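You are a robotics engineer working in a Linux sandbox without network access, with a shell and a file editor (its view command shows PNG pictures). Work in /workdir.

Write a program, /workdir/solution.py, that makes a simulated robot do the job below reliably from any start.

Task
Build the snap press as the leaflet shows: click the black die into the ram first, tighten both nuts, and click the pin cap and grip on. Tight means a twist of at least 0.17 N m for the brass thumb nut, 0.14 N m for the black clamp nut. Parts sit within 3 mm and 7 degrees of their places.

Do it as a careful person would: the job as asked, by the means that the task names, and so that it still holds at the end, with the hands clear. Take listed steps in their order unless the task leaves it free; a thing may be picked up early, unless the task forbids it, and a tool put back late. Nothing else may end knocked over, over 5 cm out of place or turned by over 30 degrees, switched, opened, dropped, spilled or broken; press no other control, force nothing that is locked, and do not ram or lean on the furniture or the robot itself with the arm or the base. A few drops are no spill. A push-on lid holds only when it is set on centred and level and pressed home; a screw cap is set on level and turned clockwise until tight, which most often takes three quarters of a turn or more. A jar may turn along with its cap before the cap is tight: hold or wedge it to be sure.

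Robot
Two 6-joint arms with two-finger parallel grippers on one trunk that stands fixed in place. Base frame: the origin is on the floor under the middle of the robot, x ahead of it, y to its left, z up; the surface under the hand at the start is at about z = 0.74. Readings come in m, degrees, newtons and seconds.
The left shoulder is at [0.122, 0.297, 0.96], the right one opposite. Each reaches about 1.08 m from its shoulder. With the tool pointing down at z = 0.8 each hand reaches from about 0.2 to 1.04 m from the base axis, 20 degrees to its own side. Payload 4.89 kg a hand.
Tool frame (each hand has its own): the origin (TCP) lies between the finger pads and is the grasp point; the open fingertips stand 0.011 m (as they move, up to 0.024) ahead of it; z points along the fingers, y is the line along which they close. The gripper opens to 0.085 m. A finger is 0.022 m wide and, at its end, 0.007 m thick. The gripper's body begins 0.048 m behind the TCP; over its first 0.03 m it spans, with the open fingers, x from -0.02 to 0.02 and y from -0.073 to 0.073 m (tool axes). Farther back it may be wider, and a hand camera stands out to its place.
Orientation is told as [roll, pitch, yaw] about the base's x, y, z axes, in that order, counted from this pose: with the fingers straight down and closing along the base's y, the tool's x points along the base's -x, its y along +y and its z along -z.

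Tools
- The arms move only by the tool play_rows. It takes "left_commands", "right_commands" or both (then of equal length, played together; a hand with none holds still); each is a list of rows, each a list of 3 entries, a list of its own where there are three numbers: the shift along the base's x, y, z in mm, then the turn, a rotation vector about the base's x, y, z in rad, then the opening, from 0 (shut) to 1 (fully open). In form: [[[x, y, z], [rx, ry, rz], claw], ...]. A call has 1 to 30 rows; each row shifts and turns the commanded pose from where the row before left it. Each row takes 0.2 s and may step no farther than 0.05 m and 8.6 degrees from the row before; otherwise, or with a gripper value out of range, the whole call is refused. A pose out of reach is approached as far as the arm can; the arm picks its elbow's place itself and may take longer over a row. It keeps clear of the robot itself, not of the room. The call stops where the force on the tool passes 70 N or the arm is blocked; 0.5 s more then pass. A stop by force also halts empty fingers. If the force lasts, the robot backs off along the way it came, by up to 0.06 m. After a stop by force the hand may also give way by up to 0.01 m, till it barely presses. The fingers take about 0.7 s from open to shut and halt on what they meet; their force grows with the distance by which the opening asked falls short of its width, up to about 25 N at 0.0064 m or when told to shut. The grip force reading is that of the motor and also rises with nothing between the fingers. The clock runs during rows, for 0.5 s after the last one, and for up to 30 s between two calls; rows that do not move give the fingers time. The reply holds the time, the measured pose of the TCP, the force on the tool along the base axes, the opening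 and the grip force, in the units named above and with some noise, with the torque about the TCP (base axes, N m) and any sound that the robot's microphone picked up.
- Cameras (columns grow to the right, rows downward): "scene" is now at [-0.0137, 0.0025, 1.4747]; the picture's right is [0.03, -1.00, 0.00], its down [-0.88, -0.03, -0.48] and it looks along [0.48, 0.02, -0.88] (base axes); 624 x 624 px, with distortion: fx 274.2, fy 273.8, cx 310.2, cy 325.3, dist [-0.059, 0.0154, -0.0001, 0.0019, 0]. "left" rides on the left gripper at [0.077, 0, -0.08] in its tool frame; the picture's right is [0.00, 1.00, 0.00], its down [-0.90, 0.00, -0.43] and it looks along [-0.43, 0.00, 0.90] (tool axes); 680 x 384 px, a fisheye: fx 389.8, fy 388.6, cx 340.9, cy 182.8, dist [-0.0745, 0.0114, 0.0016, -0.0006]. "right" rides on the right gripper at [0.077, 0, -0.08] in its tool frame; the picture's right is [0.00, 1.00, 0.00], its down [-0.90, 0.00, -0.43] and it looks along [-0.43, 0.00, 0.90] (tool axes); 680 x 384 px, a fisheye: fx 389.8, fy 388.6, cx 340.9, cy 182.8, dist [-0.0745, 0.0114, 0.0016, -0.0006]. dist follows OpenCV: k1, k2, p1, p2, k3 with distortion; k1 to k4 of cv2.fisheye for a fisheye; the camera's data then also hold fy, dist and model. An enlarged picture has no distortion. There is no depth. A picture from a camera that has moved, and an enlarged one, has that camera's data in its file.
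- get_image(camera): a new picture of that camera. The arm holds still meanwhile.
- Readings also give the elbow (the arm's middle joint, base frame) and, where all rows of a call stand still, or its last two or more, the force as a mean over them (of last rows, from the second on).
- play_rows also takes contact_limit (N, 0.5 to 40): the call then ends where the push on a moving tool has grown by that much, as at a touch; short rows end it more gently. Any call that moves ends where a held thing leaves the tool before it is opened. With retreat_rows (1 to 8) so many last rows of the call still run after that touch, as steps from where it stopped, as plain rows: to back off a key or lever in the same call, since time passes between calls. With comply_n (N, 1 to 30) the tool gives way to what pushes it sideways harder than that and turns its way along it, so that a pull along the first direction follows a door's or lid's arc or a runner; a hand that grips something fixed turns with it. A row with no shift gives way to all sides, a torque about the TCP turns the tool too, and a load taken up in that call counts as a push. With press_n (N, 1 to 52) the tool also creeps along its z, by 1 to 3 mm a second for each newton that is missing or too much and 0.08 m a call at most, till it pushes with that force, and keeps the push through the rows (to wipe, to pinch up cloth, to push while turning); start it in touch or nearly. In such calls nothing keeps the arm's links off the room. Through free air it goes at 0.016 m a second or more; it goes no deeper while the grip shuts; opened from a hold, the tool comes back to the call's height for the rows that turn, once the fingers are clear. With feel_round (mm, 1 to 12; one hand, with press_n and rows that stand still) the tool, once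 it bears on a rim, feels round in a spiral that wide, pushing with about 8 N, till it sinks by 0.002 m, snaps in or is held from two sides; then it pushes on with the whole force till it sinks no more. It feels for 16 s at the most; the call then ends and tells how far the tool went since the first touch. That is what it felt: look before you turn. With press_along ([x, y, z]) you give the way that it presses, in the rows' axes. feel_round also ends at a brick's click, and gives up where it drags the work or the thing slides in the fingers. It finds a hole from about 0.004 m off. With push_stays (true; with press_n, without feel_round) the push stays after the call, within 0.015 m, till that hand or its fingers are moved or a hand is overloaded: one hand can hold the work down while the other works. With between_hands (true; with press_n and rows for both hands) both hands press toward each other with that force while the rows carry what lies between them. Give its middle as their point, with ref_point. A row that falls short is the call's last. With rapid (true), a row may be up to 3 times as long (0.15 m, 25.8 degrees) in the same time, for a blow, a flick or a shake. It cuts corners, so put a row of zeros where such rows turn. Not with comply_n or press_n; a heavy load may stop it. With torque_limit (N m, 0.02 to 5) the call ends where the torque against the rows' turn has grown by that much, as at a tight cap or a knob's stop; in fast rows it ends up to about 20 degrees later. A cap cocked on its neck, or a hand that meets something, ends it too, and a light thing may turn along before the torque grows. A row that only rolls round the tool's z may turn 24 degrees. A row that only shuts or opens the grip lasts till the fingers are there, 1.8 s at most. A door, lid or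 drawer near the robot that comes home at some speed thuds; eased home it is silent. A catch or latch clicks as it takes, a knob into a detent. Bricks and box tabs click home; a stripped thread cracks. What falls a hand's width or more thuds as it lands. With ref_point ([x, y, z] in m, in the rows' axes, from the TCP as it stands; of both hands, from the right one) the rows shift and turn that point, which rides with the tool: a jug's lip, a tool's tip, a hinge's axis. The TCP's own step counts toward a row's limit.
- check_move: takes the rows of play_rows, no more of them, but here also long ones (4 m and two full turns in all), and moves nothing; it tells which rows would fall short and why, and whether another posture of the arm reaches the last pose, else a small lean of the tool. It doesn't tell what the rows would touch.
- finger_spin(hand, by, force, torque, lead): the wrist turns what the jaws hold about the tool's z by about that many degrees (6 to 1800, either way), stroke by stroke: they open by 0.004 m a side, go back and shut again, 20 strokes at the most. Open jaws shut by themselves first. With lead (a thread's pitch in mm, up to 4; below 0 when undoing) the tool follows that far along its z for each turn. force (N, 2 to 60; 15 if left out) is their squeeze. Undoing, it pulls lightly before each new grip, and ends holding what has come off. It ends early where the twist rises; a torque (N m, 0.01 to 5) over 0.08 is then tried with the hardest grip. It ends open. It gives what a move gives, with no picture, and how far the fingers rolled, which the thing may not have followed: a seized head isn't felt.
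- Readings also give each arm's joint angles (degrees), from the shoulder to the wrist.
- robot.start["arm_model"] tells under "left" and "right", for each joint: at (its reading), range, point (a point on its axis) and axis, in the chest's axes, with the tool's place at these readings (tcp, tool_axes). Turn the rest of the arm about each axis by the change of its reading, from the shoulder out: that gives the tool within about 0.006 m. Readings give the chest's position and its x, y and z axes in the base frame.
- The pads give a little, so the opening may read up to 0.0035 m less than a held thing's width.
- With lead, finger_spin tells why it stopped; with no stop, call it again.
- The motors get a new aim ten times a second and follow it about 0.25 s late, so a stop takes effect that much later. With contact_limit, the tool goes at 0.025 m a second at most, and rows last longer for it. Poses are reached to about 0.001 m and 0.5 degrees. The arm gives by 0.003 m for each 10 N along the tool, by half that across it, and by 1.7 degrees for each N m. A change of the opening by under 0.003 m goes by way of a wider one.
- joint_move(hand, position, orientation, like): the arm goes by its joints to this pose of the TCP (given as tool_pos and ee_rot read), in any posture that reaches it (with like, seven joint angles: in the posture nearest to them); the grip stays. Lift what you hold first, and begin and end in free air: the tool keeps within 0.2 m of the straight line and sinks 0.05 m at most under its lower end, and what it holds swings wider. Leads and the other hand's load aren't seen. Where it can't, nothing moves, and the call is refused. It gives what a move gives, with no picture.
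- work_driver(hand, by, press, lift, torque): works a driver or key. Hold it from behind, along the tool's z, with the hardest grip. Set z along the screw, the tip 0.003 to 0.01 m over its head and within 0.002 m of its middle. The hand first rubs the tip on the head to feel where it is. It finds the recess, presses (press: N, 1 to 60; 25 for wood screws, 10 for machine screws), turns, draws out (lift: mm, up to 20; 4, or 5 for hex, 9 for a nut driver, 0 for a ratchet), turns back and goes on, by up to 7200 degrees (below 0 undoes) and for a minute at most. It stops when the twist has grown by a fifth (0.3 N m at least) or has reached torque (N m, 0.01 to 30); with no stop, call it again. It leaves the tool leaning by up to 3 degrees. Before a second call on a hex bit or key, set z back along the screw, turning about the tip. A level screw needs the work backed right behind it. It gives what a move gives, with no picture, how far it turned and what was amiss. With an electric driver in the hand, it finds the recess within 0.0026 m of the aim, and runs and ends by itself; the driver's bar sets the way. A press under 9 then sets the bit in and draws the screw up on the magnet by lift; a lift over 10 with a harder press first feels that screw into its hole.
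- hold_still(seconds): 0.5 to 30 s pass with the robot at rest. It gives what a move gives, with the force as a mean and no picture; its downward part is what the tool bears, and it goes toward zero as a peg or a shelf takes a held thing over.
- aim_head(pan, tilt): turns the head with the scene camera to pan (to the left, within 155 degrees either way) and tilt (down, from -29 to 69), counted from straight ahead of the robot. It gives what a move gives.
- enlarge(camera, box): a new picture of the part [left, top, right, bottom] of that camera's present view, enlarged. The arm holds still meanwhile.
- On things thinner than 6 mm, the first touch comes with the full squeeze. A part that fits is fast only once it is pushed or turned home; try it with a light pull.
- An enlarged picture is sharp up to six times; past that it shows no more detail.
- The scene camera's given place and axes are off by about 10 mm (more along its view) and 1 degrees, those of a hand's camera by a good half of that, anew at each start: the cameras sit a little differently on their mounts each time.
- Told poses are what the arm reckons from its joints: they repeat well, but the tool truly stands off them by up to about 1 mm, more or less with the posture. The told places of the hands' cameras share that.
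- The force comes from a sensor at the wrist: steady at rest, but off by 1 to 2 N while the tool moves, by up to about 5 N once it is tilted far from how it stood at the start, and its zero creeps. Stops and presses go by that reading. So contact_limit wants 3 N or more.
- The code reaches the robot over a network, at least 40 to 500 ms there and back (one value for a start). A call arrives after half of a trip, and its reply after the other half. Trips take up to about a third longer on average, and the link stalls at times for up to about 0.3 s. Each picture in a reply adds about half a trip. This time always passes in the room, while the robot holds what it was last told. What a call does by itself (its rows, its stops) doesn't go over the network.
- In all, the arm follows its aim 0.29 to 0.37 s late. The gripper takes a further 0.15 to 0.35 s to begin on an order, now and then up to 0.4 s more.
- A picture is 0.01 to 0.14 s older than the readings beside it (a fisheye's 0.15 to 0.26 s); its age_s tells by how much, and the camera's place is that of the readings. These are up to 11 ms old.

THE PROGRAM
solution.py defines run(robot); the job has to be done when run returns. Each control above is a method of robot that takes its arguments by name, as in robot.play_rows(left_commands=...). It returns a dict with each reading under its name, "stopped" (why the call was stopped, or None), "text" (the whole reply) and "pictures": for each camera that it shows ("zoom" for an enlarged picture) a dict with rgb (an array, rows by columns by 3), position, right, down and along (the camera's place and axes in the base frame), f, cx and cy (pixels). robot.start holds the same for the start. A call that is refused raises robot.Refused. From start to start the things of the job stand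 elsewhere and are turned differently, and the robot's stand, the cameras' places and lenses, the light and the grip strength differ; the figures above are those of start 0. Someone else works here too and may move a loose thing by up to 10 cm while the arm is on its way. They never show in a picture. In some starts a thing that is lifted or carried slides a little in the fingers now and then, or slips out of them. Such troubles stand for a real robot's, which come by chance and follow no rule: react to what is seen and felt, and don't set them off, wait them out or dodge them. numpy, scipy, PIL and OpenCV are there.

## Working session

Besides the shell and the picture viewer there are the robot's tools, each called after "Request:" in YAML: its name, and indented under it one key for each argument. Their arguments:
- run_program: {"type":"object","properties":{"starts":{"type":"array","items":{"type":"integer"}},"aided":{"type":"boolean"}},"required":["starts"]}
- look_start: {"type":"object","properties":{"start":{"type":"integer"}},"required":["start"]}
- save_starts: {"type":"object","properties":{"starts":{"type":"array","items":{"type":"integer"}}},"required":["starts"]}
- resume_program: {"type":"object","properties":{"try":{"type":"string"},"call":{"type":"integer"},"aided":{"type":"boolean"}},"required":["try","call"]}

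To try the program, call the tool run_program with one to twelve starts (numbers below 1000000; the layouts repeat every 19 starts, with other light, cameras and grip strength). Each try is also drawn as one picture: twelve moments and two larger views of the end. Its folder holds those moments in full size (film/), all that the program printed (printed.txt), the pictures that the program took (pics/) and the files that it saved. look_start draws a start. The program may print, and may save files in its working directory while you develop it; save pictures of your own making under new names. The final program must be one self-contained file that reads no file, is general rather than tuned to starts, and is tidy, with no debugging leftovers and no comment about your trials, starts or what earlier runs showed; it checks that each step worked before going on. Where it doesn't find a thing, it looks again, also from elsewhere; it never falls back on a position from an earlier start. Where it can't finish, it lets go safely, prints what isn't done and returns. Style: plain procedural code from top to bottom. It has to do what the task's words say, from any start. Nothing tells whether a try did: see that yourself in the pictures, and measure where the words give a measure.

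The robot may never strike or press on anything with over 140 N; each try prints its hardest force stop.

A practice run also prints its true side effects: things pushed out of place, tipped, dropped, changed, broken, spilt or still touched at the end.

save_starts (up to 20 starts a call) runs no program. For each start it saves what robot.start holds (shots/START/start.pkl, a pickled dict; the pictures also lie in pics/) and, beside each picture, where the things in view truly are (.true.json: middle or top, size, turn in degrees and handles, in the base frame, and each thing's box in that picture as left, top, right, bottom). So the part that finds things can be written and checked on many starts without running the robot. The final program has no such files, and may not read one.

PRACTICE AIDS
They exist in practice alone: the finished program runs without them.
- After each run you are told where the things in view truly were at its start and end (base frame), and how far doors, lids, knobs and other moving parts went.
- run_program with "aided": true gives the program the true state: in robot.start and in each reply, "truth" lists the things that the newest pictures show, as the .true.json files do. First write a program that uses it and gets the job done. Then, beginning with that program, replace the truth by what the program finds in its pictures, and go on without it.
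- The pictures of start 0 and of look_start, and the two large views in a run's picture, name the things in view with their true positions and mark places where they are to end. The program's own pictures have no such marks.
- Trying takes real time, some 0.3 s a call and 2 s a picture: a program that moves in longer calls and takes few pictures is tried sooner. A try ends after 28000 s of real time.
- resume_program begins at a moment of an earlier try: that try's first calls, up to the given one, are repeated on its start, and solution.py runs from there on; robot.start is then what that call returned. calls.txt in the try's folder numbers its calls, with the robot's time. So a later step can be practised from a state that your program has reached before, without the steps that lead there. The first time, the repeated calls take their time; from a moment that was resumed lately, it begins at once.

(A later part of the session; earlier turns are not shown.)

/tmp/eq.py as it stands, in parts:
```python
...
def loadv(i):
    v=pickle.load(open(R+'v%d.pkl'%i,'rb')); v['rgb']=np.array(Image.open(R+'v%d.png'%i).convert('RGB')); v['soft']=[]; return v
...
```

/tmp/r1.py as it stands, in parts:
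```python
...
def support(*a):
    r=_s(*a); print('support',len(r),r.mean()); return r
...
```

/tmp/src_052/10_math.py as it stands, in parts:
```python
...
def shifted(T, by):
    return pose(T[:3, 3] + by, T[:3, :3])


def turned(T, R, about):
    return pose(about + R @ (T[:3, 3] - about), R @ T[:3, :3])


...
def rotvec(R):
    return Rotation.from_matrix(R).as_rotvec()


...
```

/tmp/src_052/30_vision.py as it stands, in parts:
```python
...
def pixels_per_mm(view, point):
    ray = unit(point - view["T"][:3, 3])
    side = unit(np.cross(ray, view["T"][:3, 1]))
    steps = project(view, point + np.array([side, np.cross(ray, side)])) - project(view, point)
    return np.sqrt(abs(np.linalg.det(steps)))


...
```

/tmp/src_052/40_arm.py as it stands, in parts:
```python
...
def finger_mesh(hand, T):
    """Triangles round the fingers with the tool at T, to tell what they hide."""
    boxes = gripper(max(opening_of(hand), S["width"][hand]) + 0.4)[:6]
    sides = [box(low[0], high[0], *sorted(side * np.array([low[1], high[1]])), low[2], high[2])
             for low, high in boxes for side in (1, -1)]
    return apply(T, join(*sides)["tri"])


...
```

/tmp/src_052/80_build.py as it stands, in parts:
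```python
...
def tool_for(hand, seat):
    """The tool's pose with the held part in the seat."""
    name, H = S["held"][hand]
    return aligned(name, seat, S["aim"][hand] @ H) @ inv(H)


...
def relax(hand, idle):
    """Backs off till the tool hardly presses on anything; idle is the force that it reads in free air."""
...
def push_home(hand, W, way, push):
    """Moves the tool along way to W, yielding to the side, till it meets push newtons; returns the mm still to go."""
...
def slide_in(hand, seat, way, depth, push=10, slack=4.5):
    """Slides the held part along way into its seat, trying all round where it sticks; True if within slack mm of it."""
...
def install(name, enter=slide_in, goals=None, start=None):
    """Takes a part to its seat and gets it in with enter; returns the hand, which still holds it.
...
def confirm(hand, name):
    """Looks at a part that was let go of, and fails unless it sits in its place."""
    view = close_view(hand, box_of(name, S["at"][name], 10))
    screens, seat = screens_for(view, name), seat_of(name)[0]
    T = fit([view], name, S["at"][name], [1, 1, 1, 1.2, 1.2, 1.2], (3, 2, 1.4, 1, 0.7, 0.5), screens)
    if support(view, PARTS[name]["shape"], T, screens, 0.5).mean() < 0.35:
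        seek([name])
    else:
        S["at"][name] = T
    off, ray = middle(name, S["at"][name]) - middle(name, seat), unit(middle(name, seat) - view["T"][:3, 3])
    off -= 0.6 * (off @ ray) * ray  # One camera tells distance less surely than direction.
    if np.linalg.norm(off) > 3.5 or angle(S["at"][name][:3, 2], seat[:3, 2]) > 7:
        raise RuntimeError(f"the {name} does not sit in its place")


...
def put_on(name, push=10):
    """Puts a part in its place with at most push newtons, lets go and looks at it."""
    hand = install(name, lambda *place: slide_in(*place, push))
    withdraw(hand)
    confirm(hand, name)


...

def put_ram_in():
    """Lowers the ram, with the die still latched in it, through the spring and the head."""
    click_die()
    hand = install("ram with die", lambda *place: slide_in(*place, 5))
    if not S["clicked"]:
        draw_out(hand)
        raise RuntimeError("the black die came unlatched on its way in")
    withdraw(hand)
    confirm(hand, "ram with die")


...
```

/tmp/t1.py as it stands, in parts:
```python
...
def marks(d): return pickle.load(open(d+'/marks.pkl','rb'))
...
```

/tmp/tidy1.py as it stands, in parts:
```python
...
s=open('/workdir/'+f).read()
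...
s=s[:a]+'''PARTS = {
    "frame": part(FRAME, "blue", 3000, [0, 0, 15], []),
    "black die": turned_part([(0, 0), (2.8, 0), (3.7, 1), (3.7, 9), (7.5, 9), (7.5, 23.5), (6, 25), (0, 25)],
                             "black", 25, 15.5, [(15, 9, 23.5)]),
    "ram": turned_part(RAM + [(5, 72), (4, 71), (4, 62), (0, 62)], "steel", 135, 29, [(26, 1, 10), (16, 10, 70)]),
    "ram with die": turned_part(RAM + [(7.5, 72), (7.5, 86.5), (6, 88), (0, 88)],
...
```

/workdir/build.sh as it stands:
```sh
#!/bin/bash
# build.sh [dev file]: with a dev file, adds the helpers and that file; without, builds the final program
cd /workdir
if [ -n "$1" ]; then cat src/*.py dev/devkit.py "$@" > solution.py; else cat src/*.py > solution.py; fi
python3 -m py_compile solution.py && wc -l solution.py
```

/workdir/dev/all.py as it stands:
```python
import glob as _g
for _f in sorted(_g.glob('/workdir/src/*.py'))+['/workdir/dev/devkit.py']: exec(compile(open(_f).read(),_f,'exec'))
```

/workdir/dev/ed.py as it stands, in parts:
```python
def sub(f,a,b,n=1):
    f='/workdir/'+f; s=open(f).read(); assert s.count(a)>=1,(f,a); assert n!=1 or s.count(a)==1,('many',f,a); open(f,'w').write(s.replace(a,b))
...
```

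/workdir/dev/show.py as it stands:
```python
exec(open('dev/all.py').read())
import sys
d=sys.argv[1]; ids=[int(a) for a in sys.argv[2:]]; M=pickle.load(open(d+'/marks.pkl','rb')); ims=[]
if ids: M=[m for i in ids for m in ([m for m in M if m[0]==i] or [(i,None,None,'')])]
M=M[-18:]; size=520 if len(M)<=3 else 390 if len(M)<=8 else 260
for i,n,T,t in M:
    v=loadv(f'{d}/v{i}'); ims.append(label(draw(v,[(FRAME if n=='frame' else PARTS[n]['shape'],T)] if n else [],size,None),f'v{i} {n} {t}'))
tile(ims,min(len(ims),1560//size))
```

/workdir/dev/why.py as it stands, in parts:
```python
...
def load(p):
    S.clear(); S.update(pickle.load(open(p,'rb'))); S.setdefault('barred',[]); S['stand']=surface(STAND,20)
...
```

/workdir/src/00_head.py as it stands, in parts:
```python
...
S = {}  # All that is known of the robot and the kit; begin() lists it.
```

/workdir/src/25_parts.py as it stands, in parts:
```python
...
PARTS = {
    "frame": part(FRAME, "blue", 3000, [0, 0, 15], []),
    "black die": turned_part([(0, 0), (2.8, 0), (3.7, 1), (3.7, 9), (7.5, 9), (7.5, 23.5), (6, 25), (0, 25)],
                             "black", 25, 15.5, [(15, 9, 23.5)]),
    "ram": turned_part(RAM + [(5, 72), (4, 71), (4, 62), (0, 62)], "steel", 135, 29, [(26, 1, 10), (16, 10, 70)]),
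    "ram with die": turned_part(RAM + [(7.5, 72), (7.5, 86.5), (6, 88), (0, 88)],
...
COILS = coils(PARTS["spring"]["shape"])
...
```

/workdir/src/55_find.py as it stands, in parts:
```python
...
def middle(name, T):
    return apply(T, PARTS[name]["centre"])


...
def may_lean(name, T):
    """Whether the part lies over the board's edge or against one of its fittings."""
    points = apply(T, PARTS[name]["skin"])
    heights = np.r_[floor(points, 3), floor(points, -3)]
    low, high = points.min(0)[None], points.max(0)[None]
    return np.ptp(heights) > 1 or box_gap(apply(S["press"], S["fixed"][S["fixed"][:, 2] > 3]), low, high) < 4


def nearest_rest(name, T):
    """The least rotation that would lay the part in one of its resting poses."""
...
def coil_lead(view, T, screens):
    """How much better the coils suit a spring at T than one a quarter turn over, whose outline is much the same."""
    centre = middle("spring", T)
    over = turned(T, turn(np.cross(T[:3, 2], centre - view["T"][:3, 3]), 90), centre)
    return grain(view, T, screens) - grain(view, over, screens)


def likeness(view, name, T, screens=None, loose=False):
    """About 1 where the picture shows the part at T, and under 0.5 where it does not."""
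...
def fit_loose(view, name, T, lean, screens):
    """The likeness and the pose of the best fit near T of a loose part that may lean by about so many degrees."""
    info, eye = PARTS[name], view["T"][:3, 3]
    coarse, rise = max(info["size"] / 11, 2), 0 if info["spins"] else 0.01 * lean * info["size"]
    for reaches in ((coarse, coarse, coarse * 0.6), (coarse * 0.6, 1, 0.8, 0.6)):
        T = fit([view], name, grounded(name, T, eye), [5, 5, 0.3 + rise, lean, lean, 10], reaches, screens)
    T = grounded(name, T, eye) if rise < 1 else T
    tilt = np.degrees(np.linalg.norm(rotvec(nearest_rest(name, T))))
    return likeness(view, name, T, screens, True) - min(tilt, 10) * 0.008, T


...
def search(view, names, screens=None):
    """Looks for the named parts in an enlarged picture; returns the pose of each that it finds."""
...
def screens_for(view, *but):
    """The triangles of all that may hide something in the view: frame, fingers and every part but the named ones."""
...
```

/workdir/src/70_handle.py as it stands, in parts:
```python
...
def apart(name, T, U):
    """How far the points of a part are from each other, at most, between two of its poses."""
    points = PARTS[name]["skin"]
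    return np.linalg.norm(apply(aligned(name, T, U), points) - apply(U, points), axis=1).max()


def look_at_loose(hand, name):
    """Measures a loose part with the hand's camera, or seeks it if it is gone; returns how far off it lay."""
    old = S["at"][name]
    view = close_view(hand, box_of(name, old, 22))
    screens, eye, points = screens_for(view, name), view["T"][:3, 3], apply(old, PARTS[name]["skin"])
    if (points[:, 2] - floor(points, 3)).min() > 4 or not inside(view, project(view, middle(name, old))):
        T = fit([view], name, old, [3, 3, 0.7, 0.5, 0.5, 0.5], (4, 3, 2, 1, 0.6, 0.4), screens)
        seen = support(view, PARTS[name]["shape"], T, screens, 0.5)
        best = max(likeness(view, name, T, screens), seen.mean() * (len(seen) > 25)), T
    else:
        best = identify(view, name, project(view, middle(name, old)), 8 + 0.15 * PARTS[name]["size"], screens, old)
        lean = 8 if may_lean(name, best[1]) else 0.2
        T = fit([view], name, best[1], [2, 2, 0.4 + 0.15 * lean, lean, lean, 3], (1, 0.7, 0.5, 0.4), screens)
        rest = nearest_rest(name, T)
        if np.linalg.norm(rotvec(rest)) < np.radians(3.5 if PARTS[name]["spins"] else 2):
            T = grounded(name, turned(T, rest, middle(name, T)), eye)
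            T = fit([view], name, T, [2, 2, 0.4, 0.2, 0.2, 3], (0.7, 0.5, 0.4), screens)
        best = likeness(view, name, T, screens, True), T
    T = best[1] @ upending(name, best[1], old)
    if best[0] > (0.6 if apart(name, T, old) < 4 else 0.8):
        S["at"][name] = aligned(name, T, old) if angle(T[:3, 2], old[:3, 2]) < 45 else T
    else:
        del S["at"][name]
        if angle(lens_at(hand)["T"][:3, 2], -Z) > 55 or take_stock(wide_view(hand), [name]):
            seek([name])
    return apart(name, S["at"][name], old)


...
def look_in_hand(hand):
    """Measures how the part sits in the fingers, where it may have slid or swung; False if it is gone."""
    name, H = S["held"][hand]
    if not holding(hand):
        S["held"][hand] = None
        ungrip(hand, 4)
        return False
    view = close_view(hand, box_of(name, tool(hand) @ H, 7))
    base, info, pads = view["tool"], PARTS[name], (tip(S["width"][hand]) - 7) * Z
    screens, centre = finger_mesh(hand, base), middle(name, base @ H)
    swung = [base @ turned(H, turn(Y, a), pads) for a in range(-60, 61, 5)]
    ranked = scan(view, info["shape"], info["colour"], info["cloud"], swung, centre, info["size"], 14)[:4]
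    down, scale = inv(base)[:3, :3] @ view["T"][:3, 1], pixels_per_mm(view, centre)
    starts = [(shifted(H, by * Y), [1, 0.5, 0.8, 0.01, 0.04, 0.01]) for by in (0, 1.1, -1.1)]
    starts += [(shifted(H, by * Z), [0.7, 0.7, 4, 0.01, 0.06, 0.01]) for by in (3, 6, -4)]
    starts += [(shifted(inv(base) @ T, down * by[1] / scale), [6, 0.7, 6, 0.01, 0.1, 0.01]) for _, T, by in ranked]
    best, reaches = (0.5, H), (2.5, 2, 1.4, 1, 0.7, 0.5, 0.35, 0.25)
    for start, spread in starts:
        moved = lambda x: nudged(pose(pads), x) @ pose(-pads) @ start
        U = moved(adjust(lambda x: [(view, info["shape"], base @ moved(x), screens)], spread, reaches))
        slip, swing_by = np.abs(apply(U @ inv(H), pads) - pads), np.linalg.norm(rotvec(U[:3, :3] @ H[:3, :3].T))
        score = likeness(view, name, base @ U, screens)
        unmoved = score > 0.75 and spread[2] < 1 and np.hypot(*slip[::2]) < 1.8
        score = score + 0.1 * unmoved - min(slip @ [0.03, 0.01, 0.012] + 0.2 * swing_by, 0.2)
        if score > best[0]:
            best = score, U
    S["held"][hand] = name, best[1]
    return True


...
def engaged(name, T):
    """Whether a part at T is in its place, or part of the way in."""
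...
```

```bash
cd /workdir && for f in runs/04[6-8]*/log.txt runs/052*/log.txt; do grep "confirm ram with die" $f | sed "s|^|${f:5:12} |" | cut -c1-160; done | head -50; grep -h "confirm spring" runs/04[6-8]*/log.txt runs/052*/log.txt | cut -c1-150 | sort -k7 | head -50
```

```text
046_start0/l   [427 981s] confirm ram with die v68 s 0.89 n 150 [-50.16  -0.6  146.69] off seat [-0.42  0.9   0.67] tilt 0.3 yaw 150.2
046_start1/l   [441 1068s] confirm ram with die v67 s 0.86 n 153 [-52.42  -0.85 148.02] off seat [-2.29  0.8   2.01] tilt 0.1 yaw 150.9
046_start1/l   [473 1164s] confirm ram with die v72 s 0.86 n 148 [-49.71  -1.39 147.39] off seat [-0.02 -0.22  1.37] tilt 0.2 yaw 165.1
046_start11/   [420 932s] confirm ram with die v66 s 0.87 n 153 [-50.76   1.43 146.65] off seat [-0.82  0.23  0.57] tilt 0.6 yaw 150.1
046_start16/   [406 926s] confirm ram with die v62 s 0.85 n 155 [-49.81  -0.11 146.24] off seat [0.17 0.48 0.22] tilt 0.2 yaw 151.3
046_start18/   [929 1722s] confirm ram with die v92 s 0.86 n 154 [-50.22   0.76 146.15] off seat [-0.79  0.36  0.15] tilt 0.2 yaw -179.6
046_start2/l   [399 947s] confirm ram with die v62 s 0.89 n 145 [-50.01  -0.33 146.47] off seat [-0.3   0.11  0.44] tilt 0.3 yaw 150.3
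046_start3/l   [448 999s] confirm ram with die v75 s 0.77 n 150 [-50.55   0.12 145.99] off seat [-0.28  0.44 -0.02] tilt 0.2 yaw 165.8
046_start6/l   [481 1126s] confirm ram with die v82 s 0.84 n 155 [-49.86  -1.94 145.86] off seat [-0.14 -0.12 -0.15] tilt 0.6 yaw -149.2
046_start7/l   [485 1178s] confirm ram with die v75 s 0.83 n 142 [-49.24   0.29 145.88] off seat [ 0.37  0.36 -0.15] tilt 0.2 yaw -150.2
047_start10/   [490 1172s] confirm ram with die v83 s 0.80 n 158 [-51.13  -0.78 146.5 ] off seat [-0.66 -0.09  0.5 ] tilt 0.3 yaw -179.6
047_start12/   [502 1088s] confirm ram with die v96 s 0.86 n 150 [-50.1    0.79 146.86] off seat [-0.42  0.58  0.82] tilt 0.5 yaw 149.8
047_start13/   [425 932s] confirm ram with die v63 s 0.87 n 150 [-49.42   0.81 146.62] off seat [-0.41  0.06  0.58] tilt 0.4 yaw 150.3
047_start14/   [443 1093s] confirm ram with die v73 s 0.89 n 148 [-50.3    0.29 146.58] off seat [-0.32  0.74  0.54] tilt 0.3 yaw 149.2
047_start15/   [443 1101s] confirm ram with die v67 s 0.84 n 155 [-50.46  -1.03 146.36] off seat [-0.21  0.19  0.33] tilt 0.2 yaw 150.3
047_start17/   [423 918s] confirm ram with die v62 s 0.82 n 155 [-50.42   0.48 146.12] off seat [-0.27 -0.17  0.12] tilt 0.4 yaw 165.0
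047_start4/l   [592 1206s] confirm ram with die v104 s 0.86 n 139 [-50.54   0.4  146.28] off seat [-0.39  0.21  0.28] tilt 0.1 yaw 150.4
047_start5/l   [564 1286s] confirm ram with die v104 s 0.82 n 156 [-49.87  -0.   146.34] off seat [-0.59  0.11  0.31] tilt 0.3 yaw 165.3
047_start8/l   [460 986s] confirm ram with die v65 s 0.85 n 139 [-49.39  -0.42 145.96] off seat [ 0.24  0.2  -0.05] tilt 0.4 yaw 165.1
047_start9/l   [465 1115s] confirm ram with die v78 s 0.88 n 154 [-49.48  -1.24 146.23] off seat [ 0.21 -0.15  0.22] tilt 0.2 yaw -149.3
048_start115   [477 1028s] confirm ram with die v72 s 0.90 n 146 [-50.12  -0.34 146.34] off seat [-0.23  0.31  0.31] tilt 0.4 yaw 150.7
048_start116   [419 1004s] confirm ram with die v63 s 0.86 n 154 [-51.61  -0.75 146.72] off seat [-1.04  0.58  0.7 ] tilt 0.3 yaw 150.7
048_start117   [452 1025s] confirm ram with die v65 s 0.89 n 156 [-50.16  -0.42 146.64] off seat [-0.54  0.47  0.59] tilt 0.2 yaw 150.5
048_start120   [461 1082s] confirm ram with die v79 s 0.83 n 149 [-50.93   0.18 146.6 ] off seat [-0.99 -0.21  0.56] tilt 0.2 yaw -149.7
048_start121   [498 1106s] confirm ram with die v75 s 0.78 n 157 [-50.36  -0.34 146.66] off seat [-0.12 -0.3   0.65] tilt 0.4 yaw -179.5
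048_start125   [425 1128s] confirm ram with die v62 s 0.81 n 148 [-49.76  -1.41 146.7 ] off seat [ 0.04 -0.26  0.51] tilt 0.3 yaw -179.4
048_start130   [426 947s] confirm ram with die v65 s 0.89 n 153 [-49.8   -0.81 146.62] off seat [0.11 0.11 0.59] tilt 0.2 yaw 150.4
048_start132   [428 1068s] confirm ram with die v65 s 0.89 n 153 [-50.39   1.13 145.66] off seat [-0.46  0.06 -0.35] tilt 0.4 yaw 149.9
048_start24/   [412 922s] confirm ram with die v62 s 0.85 n 155 [-50.     0.38 146.53] off seat [-0.51  0.35  0.51] tilt 0.2 yaw -179.7
052_start209   [454 997s] confirm ram with die v67 s 0.78 n 138 [-50.91  -0.63 146.4 ] off seat [-0.05  0.21  0.41] tilt 0.6 yaw -179.3
052_start213   [722 1358s] confirm ram with die v86 s 0.00 n 1 [-76.63  89.8    7.77] off seat [-51.97  84.24 -72.99] tilt 141.0 yaw -166.2
052_start218   [497 1052s] confirm ram with die v81 s 0.89 n 149 [-49.99  -1.52 146.04] off seat [-0.27 -0.05  0.03] tilt 0.3 yaw -150.0
052_start221   [436 966s] confirm ram with die v71 s 0.82 n 142 [-50.02  -0.33 146.19] off seat [ 0.3  -0.12  0.18] tilt 0.3 yaw 150.1
052_start223   [469 1100s] confirm ram with die v76 s 0.91 n 148 [-50.3   -0.05 146.18] off seat [-0.47  0.27  0.15] tilt 0.3 yaw 149.6
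052_start224   [452 1074s] confirm ram with die v74 s 0.86 n 149 [-49.73  -1.59 145.97] off seat [ 0.42 -0.43 -0.04] tilt 0.1 yaw 150.7
052_start305   [456 979s] confirm ram with die v67 s 0.87 n 142 [-50.6   -0.61 146.21] off seat [0.38 0.08 0.22] tilt 0.3 yaw 165.7
052_start306   [417 931s] confirm ram with die v64 s 0.90 n 153 [-50.24   0.75 146.23] off seat [ 0.28 -0.31  0.24] tilt 0.2 yaw 150.5
052_start309   [477 1099s] confirm ram with die v72 s 0.85 n 155 [-50.41   0.63 146.36] off seat [-0.51  0.08  0.35] tilt 0.4 yaw 164.6
  [419 893s] confirm spring v67 s 0.61 n 170 [-49.77   2.33 109.05] off seat [-0.77  0.84  1.22] tilt 0.6 yaw 0.8
  [384 861s] confirm spring v56 s 0.74 n 172 [-50.44   0.59 109.73] off seat [-0.6   0.46  1.92] tilt 0.4 yaw -14.9
  [357 812s] confirm spring v56 s 0.74 n 80 [-49.55   1.83 108.59] off seat [-0.52  0.76  0.7 ] tilt 0.4 yaw -29.9
  [372 866s] confirm spring v58 s 0.76 n 130 [-50.72  -0.84 107.26] off seat [-1.05  0.   -0.53] tilt 0.5 yaw 0.1
  [435 1069s] confirm spring v66 s 0.76 n 170 [-49.39  -0.48 108.45] off seat [-0.18 -0.64  0.63] tilt 0.3 yaw 0.0
  [373 1001s] confirm spring v53 s 0.78 n 82 [-50.03  -2.15 109.35] off seat [-0.58 -0.72  1.36] tilt 0.9 yaw -29.9
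  [404 968s] confirm spring v69 s 0.80 n 130 [-49.64  -1.41 107.66] off seat [-0.33 -0.53 -0.14] tilt 0.4 yaw -0.5
  [402 889s] confirm spring v58 s 0.81 n 152 [-50.71  -1.01 107.46] off seat [-0.49 -0.52 -0.33] tilt 0.3 yaw -0.3
  [437 923s] confirm spring v71 s 0.81 n 170 [-49.69  -1.09 107.72] off seat [-0.6  -0.14 -0.1 ] tilt 1.1 yaw -165.2
  [407 879s] confirm spring v58 s 0.81 n 170 [-50.13  -0.66 107.86] off seat [-0.46 -0.41  0.06] tilt 0.7 yaw -15.1
  [447 1006s] confirm spring v66 s 0.82 n 170 [-49.83   0.18 107.73] off seat [-0.3   0.27 -0.08] tilt 0.5 yaw -0.1
  [380 855s] confirm spring v63 s 0.82 n 170 [-50.26  -1.39 107.46] off seat [-0.68 -0.42 -0.35] tilt 0.2 yaw -0.0
  [437 1048s] confirm spring v74 s 0.82 n 170 [-50.55  -0.93 107.48] off seat [-0.99 -0.45 -0.33] tilt 0.5 yaw 165.3
  [375 829s] confirm spring v54 s 0.83 n 170 [-48.76   1.05 108.23] off seat [-0.12  0.57  0.39] tilt 1.0 yaw -15.0
  [355 820s] confirm spring v53 s 0.83 n 170 [-48.94  -0.61 108.31] off seat [0.04 0.07 0.49] tilt 0.6 yaw -15.1
  [429 954s] confirm spring v76 s 0.83 n 170 [-49.05   0.58 107.97] off seat [-0.2  -0.17  0.14] tilt 1.3 yaw 165.4
  [415 977s] confirm spring v67 s 0.83 n 170 [-49.06   0.59 108.56] off seat [-0.64 -0.01  0.74] tilt 0.9 yaw 0.3
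  [373 842s] confirm spring v55 s 0.83 n 170 [-49.45  -0.07 108.48] off seat [-0.48  0.33  0.66] tilt 0.8 yaw 165.2
  [365 884s] confirm spring v53 s 0.83 n 170 [-49.81  -1.14 108.24] off seat [-0.17  0.03  0.44] tilt 0.6 yaw -0.0
  [382 938s] confirm spring v57 s 0.83 n 170 [-50.18  -1.01 107.36] off seat [-1.05  0.1  -0.44] tilt 0.1 yaw -15.4
  [367 800s] confirm spring v53 s 0.83 n 170 [-50.59  -0.33 108.3 ] off seat [-0.76 -0.23  0.5 ] tilt 0.6 yaw 15.1
  [539 1066s] confirm spring v95 s 0.83 n 172 [-49.86   1.96 108.64] off seat [-0.45  1.24  0.83] tilt 0.4 yaw -0.1
  [392 888s] confirm spring v56 s 0.84 n 170 [-49.54  -0.61 108.28] off seat [-0.4   0.08  0.46] tilt 1.4 yaw -15.0
  [423 920s] confirm spring v62 s 0.84 n 170 [-49.7   -0.36 107.73] off seat [-0.3  -0.33 -0.08] tilt 0.5 yaw -15.3
  [346 831s] confirm spring v53 s 0.84 n 170 [-49.82  -0.56 107.48] off seat [-0.12 -0.31 -0.32] tilt 0.4 yaw 0.2
  [409 876s] confirm spring v56 s 0.84 n 172 [-49.33  -0.18 107.89] off seat [-0.9  -0.32  0.06] tilt 0.1 yaw 0.1
  [867 1581s] confirm spring v83 s 0.85 n 170 [-48.31  -1.16 108.76] off seat [-0.42 -0.55  0.92] tilt 0.6 yaw 165.2
  [425 994s] confirm spring v63 s 0.85 n 170 [-48.52   0.44 107.5 ] off seat [ 0.53  0.25 -0.32] tilt 0.5 yaw 165.1
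  [401 962s] confirm spring v65 s 0.85 n 170 [-49.18  -0.18 107.44] off seat [-0.16  0.6  -0.38] tilt 0.5 yaw -14.9
  [428 1003s] confirm spring v66 s 0.85 n 170 [-49.26  -1.85 107.63] off seat [ 0.14 -0.   -0.18] tilt 0.6 yaw 14.6
  [388 980s] confirm spring v57 s 0.85 n 170 [-50.33  -0.81 107.46] off seat [-0.63 -0.16 -0.35] tilt 0.4 yaw -14.8
  [404 943s] confirm spring v70 s 0.85 n 170 [-50.43  -0.63 107.29] off seat [-1.06 -0.68 -0.52] tilt 0.5 yaw 15.0
  [362 817s] confirm spring v54 s 0.85 n 170 [-50.99  -0.21 108.16] off seat [-1.    0.13  0.35] tilt 0.7 yaw 0.3
  [385 958s] confirm spring v63 s 0.86 n 170 [-48.8    1.69 108.27] off seat [-0.63  0.33  0.44] tilt 0.7 yaw 0.2
  [512 1187s] confirm spring v88 s 0.87 n 170 [-48.96   0.17 107.42] off seat [-0.13  0.24 -0.4 ] tilt 0.6 yaw -15.0
  [361 820s] confirm spring v53 s 0.87 n 170 [-49.37  -0.43 107.68] off seat [-0.37 -0.56 -0.14] tilt 0.8 yaw -15.0
  [377 948s] confirm spring v56 s 0.87 n 170 [-49.65   0.47 107.79] off seat [-0.54 -0.04 -0.04] tilt 1.4 yaw 165.2
```

```bash
cd /workdir && cat > /tmp/p4.py <<'EOF'
exec(open('/workdir/dev/ed.py').read())
sub('src/55_find.py','''    tilt = np.degrees(np.linalg.norm(rotvec(nearest_rest(name, T))))
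    return likeness(view, name, T, screens, True) - min(tilt, 10) * 0.008, T
''','''    rest = nearest_rest(name, T)
    doubt = 0.008 * min(np.degrees(np.linalg.norm(rotvec(rest))), 10)
    if not may_lean(name, T):
        doubt = max(doubt, 0.045 * min(apart(name, T, turned(T, rest, middle(name, T))), 4))
    return likeness(view, name, T, screens, True) - doubt, T
''')
sub('src/70_handle.py','range(-60, 61, 5)','range(-90, 91, 5)')
sub('src/80_build.py','''    if support(view, PARTS[name]["shape"], T, screens, 0.5).mean() < 0.35:
''','''    toppled = name == "spring" and coil_lead(view, T, screens) < -0.1
    if toppled or support(view, PARTS[name]["shape"], T, screens, 0.5).mean() < 0.35:
''')
sub('src/80_build.py','''def put_ram_in():''','''def rest_on_spring(hand, seat, way, depth):
    """Slides the ram into the head, and presses on a little to feel that the spring bears it."""
    if not slide_in(hand, seat, way, depth, 5):
        return False
    if push_home(hand, shifted(tool_for(hand, seat), 5 * way), way, 4) < 1.5:
        del S["at"]["spring"]
        raise RuntimeError("the spring is not under the ram")
    relax(hand, S["idle"][hand])
    return True


def put_ram_in():''')
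sub('src/80_build.py','''    hand = install("ram with die", lambda *place: slide_in(*place, 5))
''','''    if "spring" not in S["at"] or not engaged("spring", S["at"]["spring"]):
        put_on("spring", 4)
    hand = install("ram with die", rest_on_spring)
''')
EOF
python3 /tmp/p4.py; cat /tmp/t3.py; cat > /tmp/sp3.py <<'EOF'
exec(open('/workdir/dev/why.py').read())
rows=[]
for d,i,T,t in pickle.load(open('/tmp/springs.pkl','rb')):
    load(d+'/step0.state'); v=loadv(f'{d}/v{i}'); sc=None
    if v['camera']=='scene': continue
    if t.startswith(('held','confirm')):
        h=v['camera']; S['reading'][h+'_opening']=0.0235 if t[0]=='h' else 0.0315; sc=finger_mesh(h,v['tool'])
    rows.append((t,round(coil_lead(v,T,sc),2),d[-12:],i,round(pixels_per_mm(v,middle('spring',T)),1)))
for k in('loose','held','confirm'):
    r=sorted([x for x in rows if x[0].startswith(k)],key=lambda x:x[1]); print(k,len(r),np.percentile([x[1] for x in r],[0,5,25,50,100]))
    for x in r[:6]: print('   ',*x)
EOF
python3 /tmp/sp3.py; python3 /tmp/l2.py | grep -v "  fit"
```

```text
exec(open('/workdir/dev/why.py').read())
import glob,sys
vec=lambda s:np.array([float(x) for x in s.split()])
for d in sorted(glob.glob(sys.argv[1])):
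    M={m[0]:m for m in pickle.load(open(d+'/marks.pkl','rb')) if m[3].startswith('held')}; load(d+'/step0.state'); ts=[]; ls=[]
    for l in open(d+'/log.txt'):
        m=re.search(r' in hand (.*) v(\d+) l ([\d.]+) mid \[(.*?)\] d \[(.*?)\] \[(.*?)\] op ([\d.]+)',l)
        if not m: continue
        n,i=m[1],int(m[2]); v=loadv(f'{d}/v{i}'); h=v['camera']; H2=inv(v['tool'])@M[i][2]
        R=Rotation.from_rotvec(np.radians(vec(m[6]))).as_matrix().T@H2[:3,:3]; H=pose(vec(m[4])-vec(m[5])-R@PARTS[n]['centre'],R)
        S['held'][h]=n,H; S['width'][h]=min(grasps(n)[1],key=lambda w:abs(w-float(m[7]))) if 0 else float(m[7]); S['reading'][h+'_opening']=float(m[7])/1000
        close_view=lambda *a:v; tool=lambda h:v['tool']
        t=time.time(); look_in_hand(h); ts.append(time.time()-t); U=S['held'][h][1]; l2=likeness(v,n,v['tool']@U,finger_mesh(h,v['tool'])); ls.append(l2-float(m[3]))
        dd=middle(n,U)-middle(n,H)
        if np.linalg.norm(middle(n,U)-middle(n,H2))>0.9 or np.linalg.norm(vec(m[5]))>1.8 or l2<0.75: print(d[5:],n,i,'l',m[3],'-> %.2f'%l2,'d',vec(m[5]),'->',dd,'rot %.1f'%np.degrees(rotvec(U[:3,:3]@H[:3,:3].T))[1],'toolz',v['tool'][2,[0,2]])
    print(d,'n',len(ts),'mean time %.2f max %.1f'%(np.mean(ts),max(ts)),'dl %.3f'%np.mean(ls),flush=True)
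loose 59 [-0.26  0.2   0.28  0.31  0.59]
    loose 0.91 -0.26 052_start213 63 6.7
    loose 1.04 0.11 048_start125 49 7.2
    loose 1.12 0.18 /046_start11 52 7.1
    loose 1.11 0.2 s/044_start6 56 6.8
    loose 1.16 0.24 051_start219 53 6.7
    loose 1.26 0.25 052_start218 66 3.0
held 101 [-0.16  0.13  0.18  0.2   0.68]
    held 0.91 -0.16 052_start213 64 11.2
    held 1.03 -0.1 052_start213 65 11.1
    held 1.20 0.11 /044_start10 55 12.2
    held 1.15 0.12 052_start309 60 11.1
    held 1.25 0.13 /047_start14 61 12.0
    held 1.23 0.13 /047_start15 55 12.2
confirm 48 [-0.17  0.26  0.34  0.35  0.58]
    confirm -0.17 052_start213 67 10.1
    confirm 0.23 s/047_start4 95 9.5
    confirm 0.25 052_start221 56 9.9
    confirm 0.28 s/046_start7 66 9.8
    confirm 0.29 /047_start10 74 9.8
    confirm 0.3 052_start223 67 10.0
/workdir/runs/046_start0 old [-155.2  -148.52    3.49] 80.27817843416152 ray 100.00211963260165
   2.783924076400066 [-155.11 -151.3     3.45] 80.27303932494262
   rest 0.799612554269305 0.8014266863769781 [-155.11 -151.29    3.45]
/workdir/runs/047_start14 old [-154.29 -136.9     3.53] 80.30328665940871 ray 100.13619274758858
   3.2370103267382238 [-153.96 -140.11    3.46] 80.27695517940084
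   rest 0.8223419309831692 0.8233137130540662 [-153.96 -140.12    3.46]
/workdir/runs/052_start209 old [-154.39 -148.26    3.59] 80.27663774103742 ray 101.2544162447516
   2.8075003237921954 [-153.89 -151.      3.43] 80.26946167831962
   rest 0.7664145801393105 0.7637429278702361 [-153.89 -151.      3.43]
/workdir/runs/052_start223 old [-154.56 -138.      3.49] 80.274890605222 ray 100.00901308438422
   2.5460422276664656 [-154.68 -140.54    3.46] 80.27370023058891
   rest 0.8327914008035757 0.8345611741881396 [-154.69 -140.55    3.46]
```

```bash
cd /workdir && sed -i 's/coil_lead(view, T, screens) < -0.1/coil_lead(view, T, screens) < 0/' src/80_build.py && cat > /tmp/l3.py <<'EOF'
exec(open('/workdir/dev/why.py').read())
import glob,sys
vec=lambda s:np.array([float(x) for x in s.split()])
take_stock=lambda *a:(_ for _ in ()).throw(KeyError('stock')); seek=take_stock; wide_view=lambda h:None
for d in sorted(glob.glob(sys.argv[1])):
    M=pickle.load(open(d+'/marks.pkl','rb')); n=0; t=time.time()
    steps=[(int(m[1]),int(m[2])) for m in re.finditer(r'\[(\d+) \d+s\] == (\d+) ',open(d+'/log.txt').read())]
    for l in open(d+'/log.txt'):
        m=re.search(r'\[(\d+) \d+s\] loose (.*) v(\d+) l ([\d.]+) moved ([\d.]+) \[(.*?)\]',l)
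        if not m or float(m[4])<0.5 or float(m[5])>25: continue
        call,name,i=int(m[1]),m[2],int(m[3]); k=max([s for c,s in steps if c<=call]+[0])
        if '213' in d and i>80: break
        load(f'{d}/step{k}.state'); v=loadv(f'{d}/v{i}'); h=v['camera']
        if h=='scene': continue
        T=[x for x in M if x[0]==i and x[3].startswith('loose')][0][2]
        for other in ('ram','black die','ram with die'):
            if other!=name and name in('ram','ram with die'): S['at'].pop(other,None)
        S['at'][name]=shifted(T,-vec(m[6])); S['held']={'left':None,'right':None}; S['reading'][h+'_opening']=0.06
        close_view=lambda *a:v; n+=1
        try: look_at_loose(h,name)
        except KeyError: print(d[-12:],i,name,'LOST',m[4]); continue
        U=S['at'][name]; off=apart(name,U,T)
        if off>1.0: print(d[-12:],i,name,'off %.1f'%off,'l',m[4],'-> %.2f'%likeness(v,name,U,screens_for(v,name)),'rest %.1f -> %.1f'%tuple(np.degrees(np.linalg.norm(rotvec(nearest_rest(name,x)))) for x in (T,U)))
    print(d,n,'%.0fs'%(time.time()-t),flush=True)
EOF
(OMP_NUM_THREADS=1 timeout 560 python3 /tmp/t3.py 'runs/052_start2[0-2]*' > /tmp/o_t3.txt 2>&1 &); OMP_NUM_THREADS=1 timeout 560 python3 /tmp/l3.py 'runs/052*' 2>&1; cat /tmp/o_t3.txt
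```

```text
052_start209 86 pin off 1.1 l 0.92 -> 0.89 rest 0.0 -> 0.0
052_start209 87 pin LOST 0.83
runs/052_start209 25 5s
052_start213 63 spring off 28.7 l 0.91 -> 0.89 rest 0.0 -> 0.0
runs/052_start213 14 4s
runs/052_start217 3 1s
052_start218 43 edge guide off 2.3 l 1.08 -> 1.01 rest 2.1 -> 0.0
runs/052_start218 26 6s
runs/052_start221 23 5s
052_start223 88 lever off 3.2 l 1.04 -> 0.99 rest 3.6 -> 3.5
052_start223 97 pin off 3.8 l 0.92 -> 0.83 rest 5.2 -> 0.0
runs/052_start223 24 6s
runs/052_start224 24 6s
runs/052_start305 22 5s
runs/052_start306 22 6s
052_start309 84 lever off 4.4 l 0.87 -> 0.78 rest 0.0 -> 0.0
runs/052_start309 25 6s
052_start209 head 40 l 0.98 -> 0.98 d [ 1.95 -0.23  0.73] -> [ 1.96 -0.24  0.72] rot 2.6 toolz [-0.01 -1.  ]
052_start209 ram with die 65 l 0.72 -> 0.72 d [-0.92 -0.05  0.39] -> [-0.93 -0.05  0.39] rot -1.8 toolz [-0.51 -0.86]
052_start209 pin 93 l 0.98 -> 0.94 d [-1.83  0.18 -0.31] -> [-1.67  0.18 -0.33] rot -12.6 toolz [ 0.45 -0.89]
runs/052_start209 n 43 mean time 0.28 max 0.4 dl -0.000
052_start213 thumb nut 36 l 1.20 -> 1.15 d [ 0.85 -0.06  2.01] -> [ 1.56 -0.31  0.88] rot 0.2 toolz [ 0.01 -1.  ]
052_start213 clamp nut 46 l 0.92 -> 0.92 d [-1.27  1.14 -0.65] -> [-1.27  1.14 -0.65] rot 0.1 toolz [ 0. -1.]
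052_start213 spring 64 l 0.91 -> 1.05 d [-0.15 -0.24 -0.05] -> [-3.13  0.75  2.51] rot -81.8 toolz [ 0. -1.]
052_start213 spring 65 l 1.03 -> 1.20 d [-0.11  0.06 -0.09] -> [-1.64  0.83  0.69] rot -86.0 toolz [-0.01 -1.  ]
runs/052_start213 n 27 mean time 0.28 max 0.3 dl 0.012
runs/052_start217 n 3 mean time 0.21 max 0.2 dl 0.027
runs/052_start218 n 40 mean time 0.28 max 0.4 dl 0.002
runs/052_start221 n 35 mean time 0.30 max 0.4 dl 0.000
```

```bash
cd /workdir && grep -h "lever" runs/052_start223/log.txt runs/052_start309/log.txt | grep -v "  fit" | cut -c1-190; python3 dev/show.py runs/052_start309 82 83 84 85 86 87; cat /tmp/o_t3.txt | tail -8
```

```text
  [520 1204s] plan lever ('right', 0, 0, 'stop') 3.2s
  [523 1215s] loose lever v85 l 1.24 moved 0.7 [ 0.57 -0.03 -0.26] at [  70.68 -110.03   21.74] tilt 0.0
  [529 1224s] in hand lever v86 l 1.25 mid [-1.17 -0.34 20.57] d [-0.46 -0.34 -0.14] [ 0.07  0.01 -0.06] op 12.0 Fz -3.0 tool [ 0.37 -0.25 -0.01]
  [533 1233s] in hand lever v87 l 1.15 mid [-0.98 -0.19 20.56] d [ 0.19  0.15 -0.01] [-0.01  0.01 -0.07] op 12.0 Fz -2.3 tool [-0.51 -0.01  0.18]
  [543 1250s] loose lever v88 l 1.04 moved 2.9 [ 0.09  0.14 -1.57] at [ 64.92 278.59   7.2 ] tilt 3.6
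  [543 1250s] plan lever ('left', 16, 16, 'last') 0.2s
  [550 1269s] loose lever v89 l 1.11 moved 2.8 [ 0.46 -0.27  1.49] at [ 65.39 278.47   7.97] tilt 0.0
  [556 1278s] in hand lever v90 l 1.15 mid [-20.5   -0.61  30.1 ] d [ 0.66 -0.61  0.42] [-0.04  0.06 -0.18] op 12.0 Fz -3.1 tool [ 0.12 -0.18 -0.23]
  [556 1278s] vantage lever [ 70.04 -44.94  34.98] tool z [ 0.28  0.   -0.96] x [-0.96 -0.   -0.28]
  [559 1284s] in hand lever v91 l 1.04 mid [-20.55  -0.63  30.17] d [-0.05 -0.01  0.07] [0.01 0.07 0.02] op 12.0 Fz -2.9 tool [-0.19 -0.03 -0.15]
  [563 1288s] in hand lever v93 l 1.14 mid [-20.56  -0.57  30.06] d [-0.01  0.05 -0.1 ] [-0.   -0.03 -0.03] op 12.0 Fz -2.7 tool [0.14 0.04 0.09]
  [667 1460s] == 11 pin the lever to the head True
  [721 1552s] sight lever v113 s 0.75 n 132 d seat [ 0.26 -1.4   1.29] [-0.08  1.1   0.53]
  [734 1576s] == 13 click the grip on the lever True
  [526 1194s] plan lever ('right', 0, 0, 'stop') 2.1s
  [529 1204s] loose lever v81 l 1.24 moved 0.9 [ 0.63  0.54 -0.1 ] at [  70.71 -109.46   21.84] tilt 0.1
  [535 1211s] in hand lever v82 l 1.23 mid [-1.02  0.25 20.87] d [0.32 0.25 0.07] [ 0.04 -0.19  0.15] op 12.2 Fz -1.7 tool [ 0.18 -0.6   0.1 ]
  [539 1220s] in hand lever v83 l 1.19 mid [-0.74  0.34 20.89] d [0.29 0.09 0.02] [ 0.04 -0.09  0.01] op 12.2 Fz -1.6 tool [-0.11  0.24  0.  ]
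  [551 1238s] loose lever v84 l 0.87 moved 7.0 [ 6.89  0.29 -0.14] at [ 71.57 279.72   8.  ] tilt 0.0
  [551 1238s] plan lever ('left', 15, 16, 'last') 0.2s
  [557 1257s] loose lever v85 l 1.08 moved 6.3 [-6.21 -0.07 -0.03] at [ 65.36 279.98   8.  ] tilt 0.0
  [563 1265s] in hand lever v86 l 1.14 mid [-20.32   0.33  30.  ] d [0.45 0.33 0.36] [0.07 0.16 0.21] op 12.2 Fz -3.0 tool [ 0.06  0.07 -0.05]
  [563 1265s] vantage lever [0. 0. 0.] tool z [ 0.28  0.   -0.96] x [-0.96 -0.   -0.28]
  [566 1272s] in hand lever v87 l 1.14 mid [-20.91   0.35  29.47] d [-0.6   0.02 -0.53] [ 0.05 -0.98 -0.02] op 12.2 Fz -2.4 tool [-0.05 -0.11  0.02]
  [615 1361s] == 11 pin the lever to the head True
  [676 1454s] sight lever v105 s 0.76 n 129 d seat [0.19 0.8  0.25] [0.07 0.38 0.34]
  [696 1485s] == 13 click the grip on the lever True
052_start213 spring 64 l 0.91 -> 1.05 d [-0.15 -0.24 -0.05] -> [-3.13  0.75  2.51] rot -81.8 toolz [ 0. -1.]
052_start213 spring 65 l 1.03 -> 1.20 d [-0.11  0.06 -0.09] -> [-1.64  0.83  0.69] rot -86.0 toolz [-0.01 -1.  ]
runs/052_start213 n 27 mean time 0.28 max 0.3 dl 0.012
runs/052_start217 n 3 mean time 0.21 max 0.2 dl 0.027
runs/052_start218 n 40 mean time 0.28 max 0.4 dl 0.002
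runs/052_start221 n 35 mean time 0.30 max 0.4 dl 0.000
052_start223 cap 83 l 1.19 -> 1.19 d [-0.29 -0.06  3.07] -> [-0.14 -0.07  2.91] rot -0.4 toolz [ 0. -1.]
runs/052_start223 n 41 mean time 0.26 max 0.3 dl 0.002
```

```bash
cd /workdir && awk 'length>120' src/*.py | head; cat dev/full.py; ./build.sh dev/trace.py dev/full.py && python3 - <<'EOF'
import importlib.util
s=importlib.util.spec_from_file_location('m','/workdir/solution.py'); m=importlib.util.module_from_spec(s); s.loader.exec_module(m); print('ok',m.COILS['point'].shape,m.install.__defaults__)
EOF
```

```text
import traceback
_perform=perform
def attempt(action):
    try: action(); return True
    except (RuntimeError,LookupError,TypeError,ValueError,S['robot'].Refused) as e:
        say('TROUBLE',LOG['calls'],type(e).__name__,str(e)[:150]); open('log.txt','a').write(traceback.format_exc()[-1500:]); dump('trouble%d'%LOG['calls']); return False
def perform(step):
    ok=_perform(step); n=[w for w,s in STEPS if s is step][0]; k=[s for w,s in STEPS].index(step)
    order('hold_still',seconds=0.5); S['log']=(LOG['calls'],LOG['views']); dump('step%d'%k); note('==',k,n,ok); return ok
_seek=seek
def seek(names):
    note('SEEK',names)
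    _seek(names); note('sought',{n:(local(S['at'][n]).round().tolist(),round(angle(S['at'][n][:3,2],Z))) for n in names})
def carry_on(robot,path,first,last=99):
    restore(robot,path)
    for words,step in STEPS[first:last+1]:
        if not perform(step): say('NOT DONE',words); return
    attempt(free_hands); say('BUILT')
_attempt=attempt
def attempt(action): return LOG['calls']<1500 and _attempt(action)
2505 solution.py
ok (360, 3) (<function slide_in at 0x7f7e5fb4fe20>, None, None)
```

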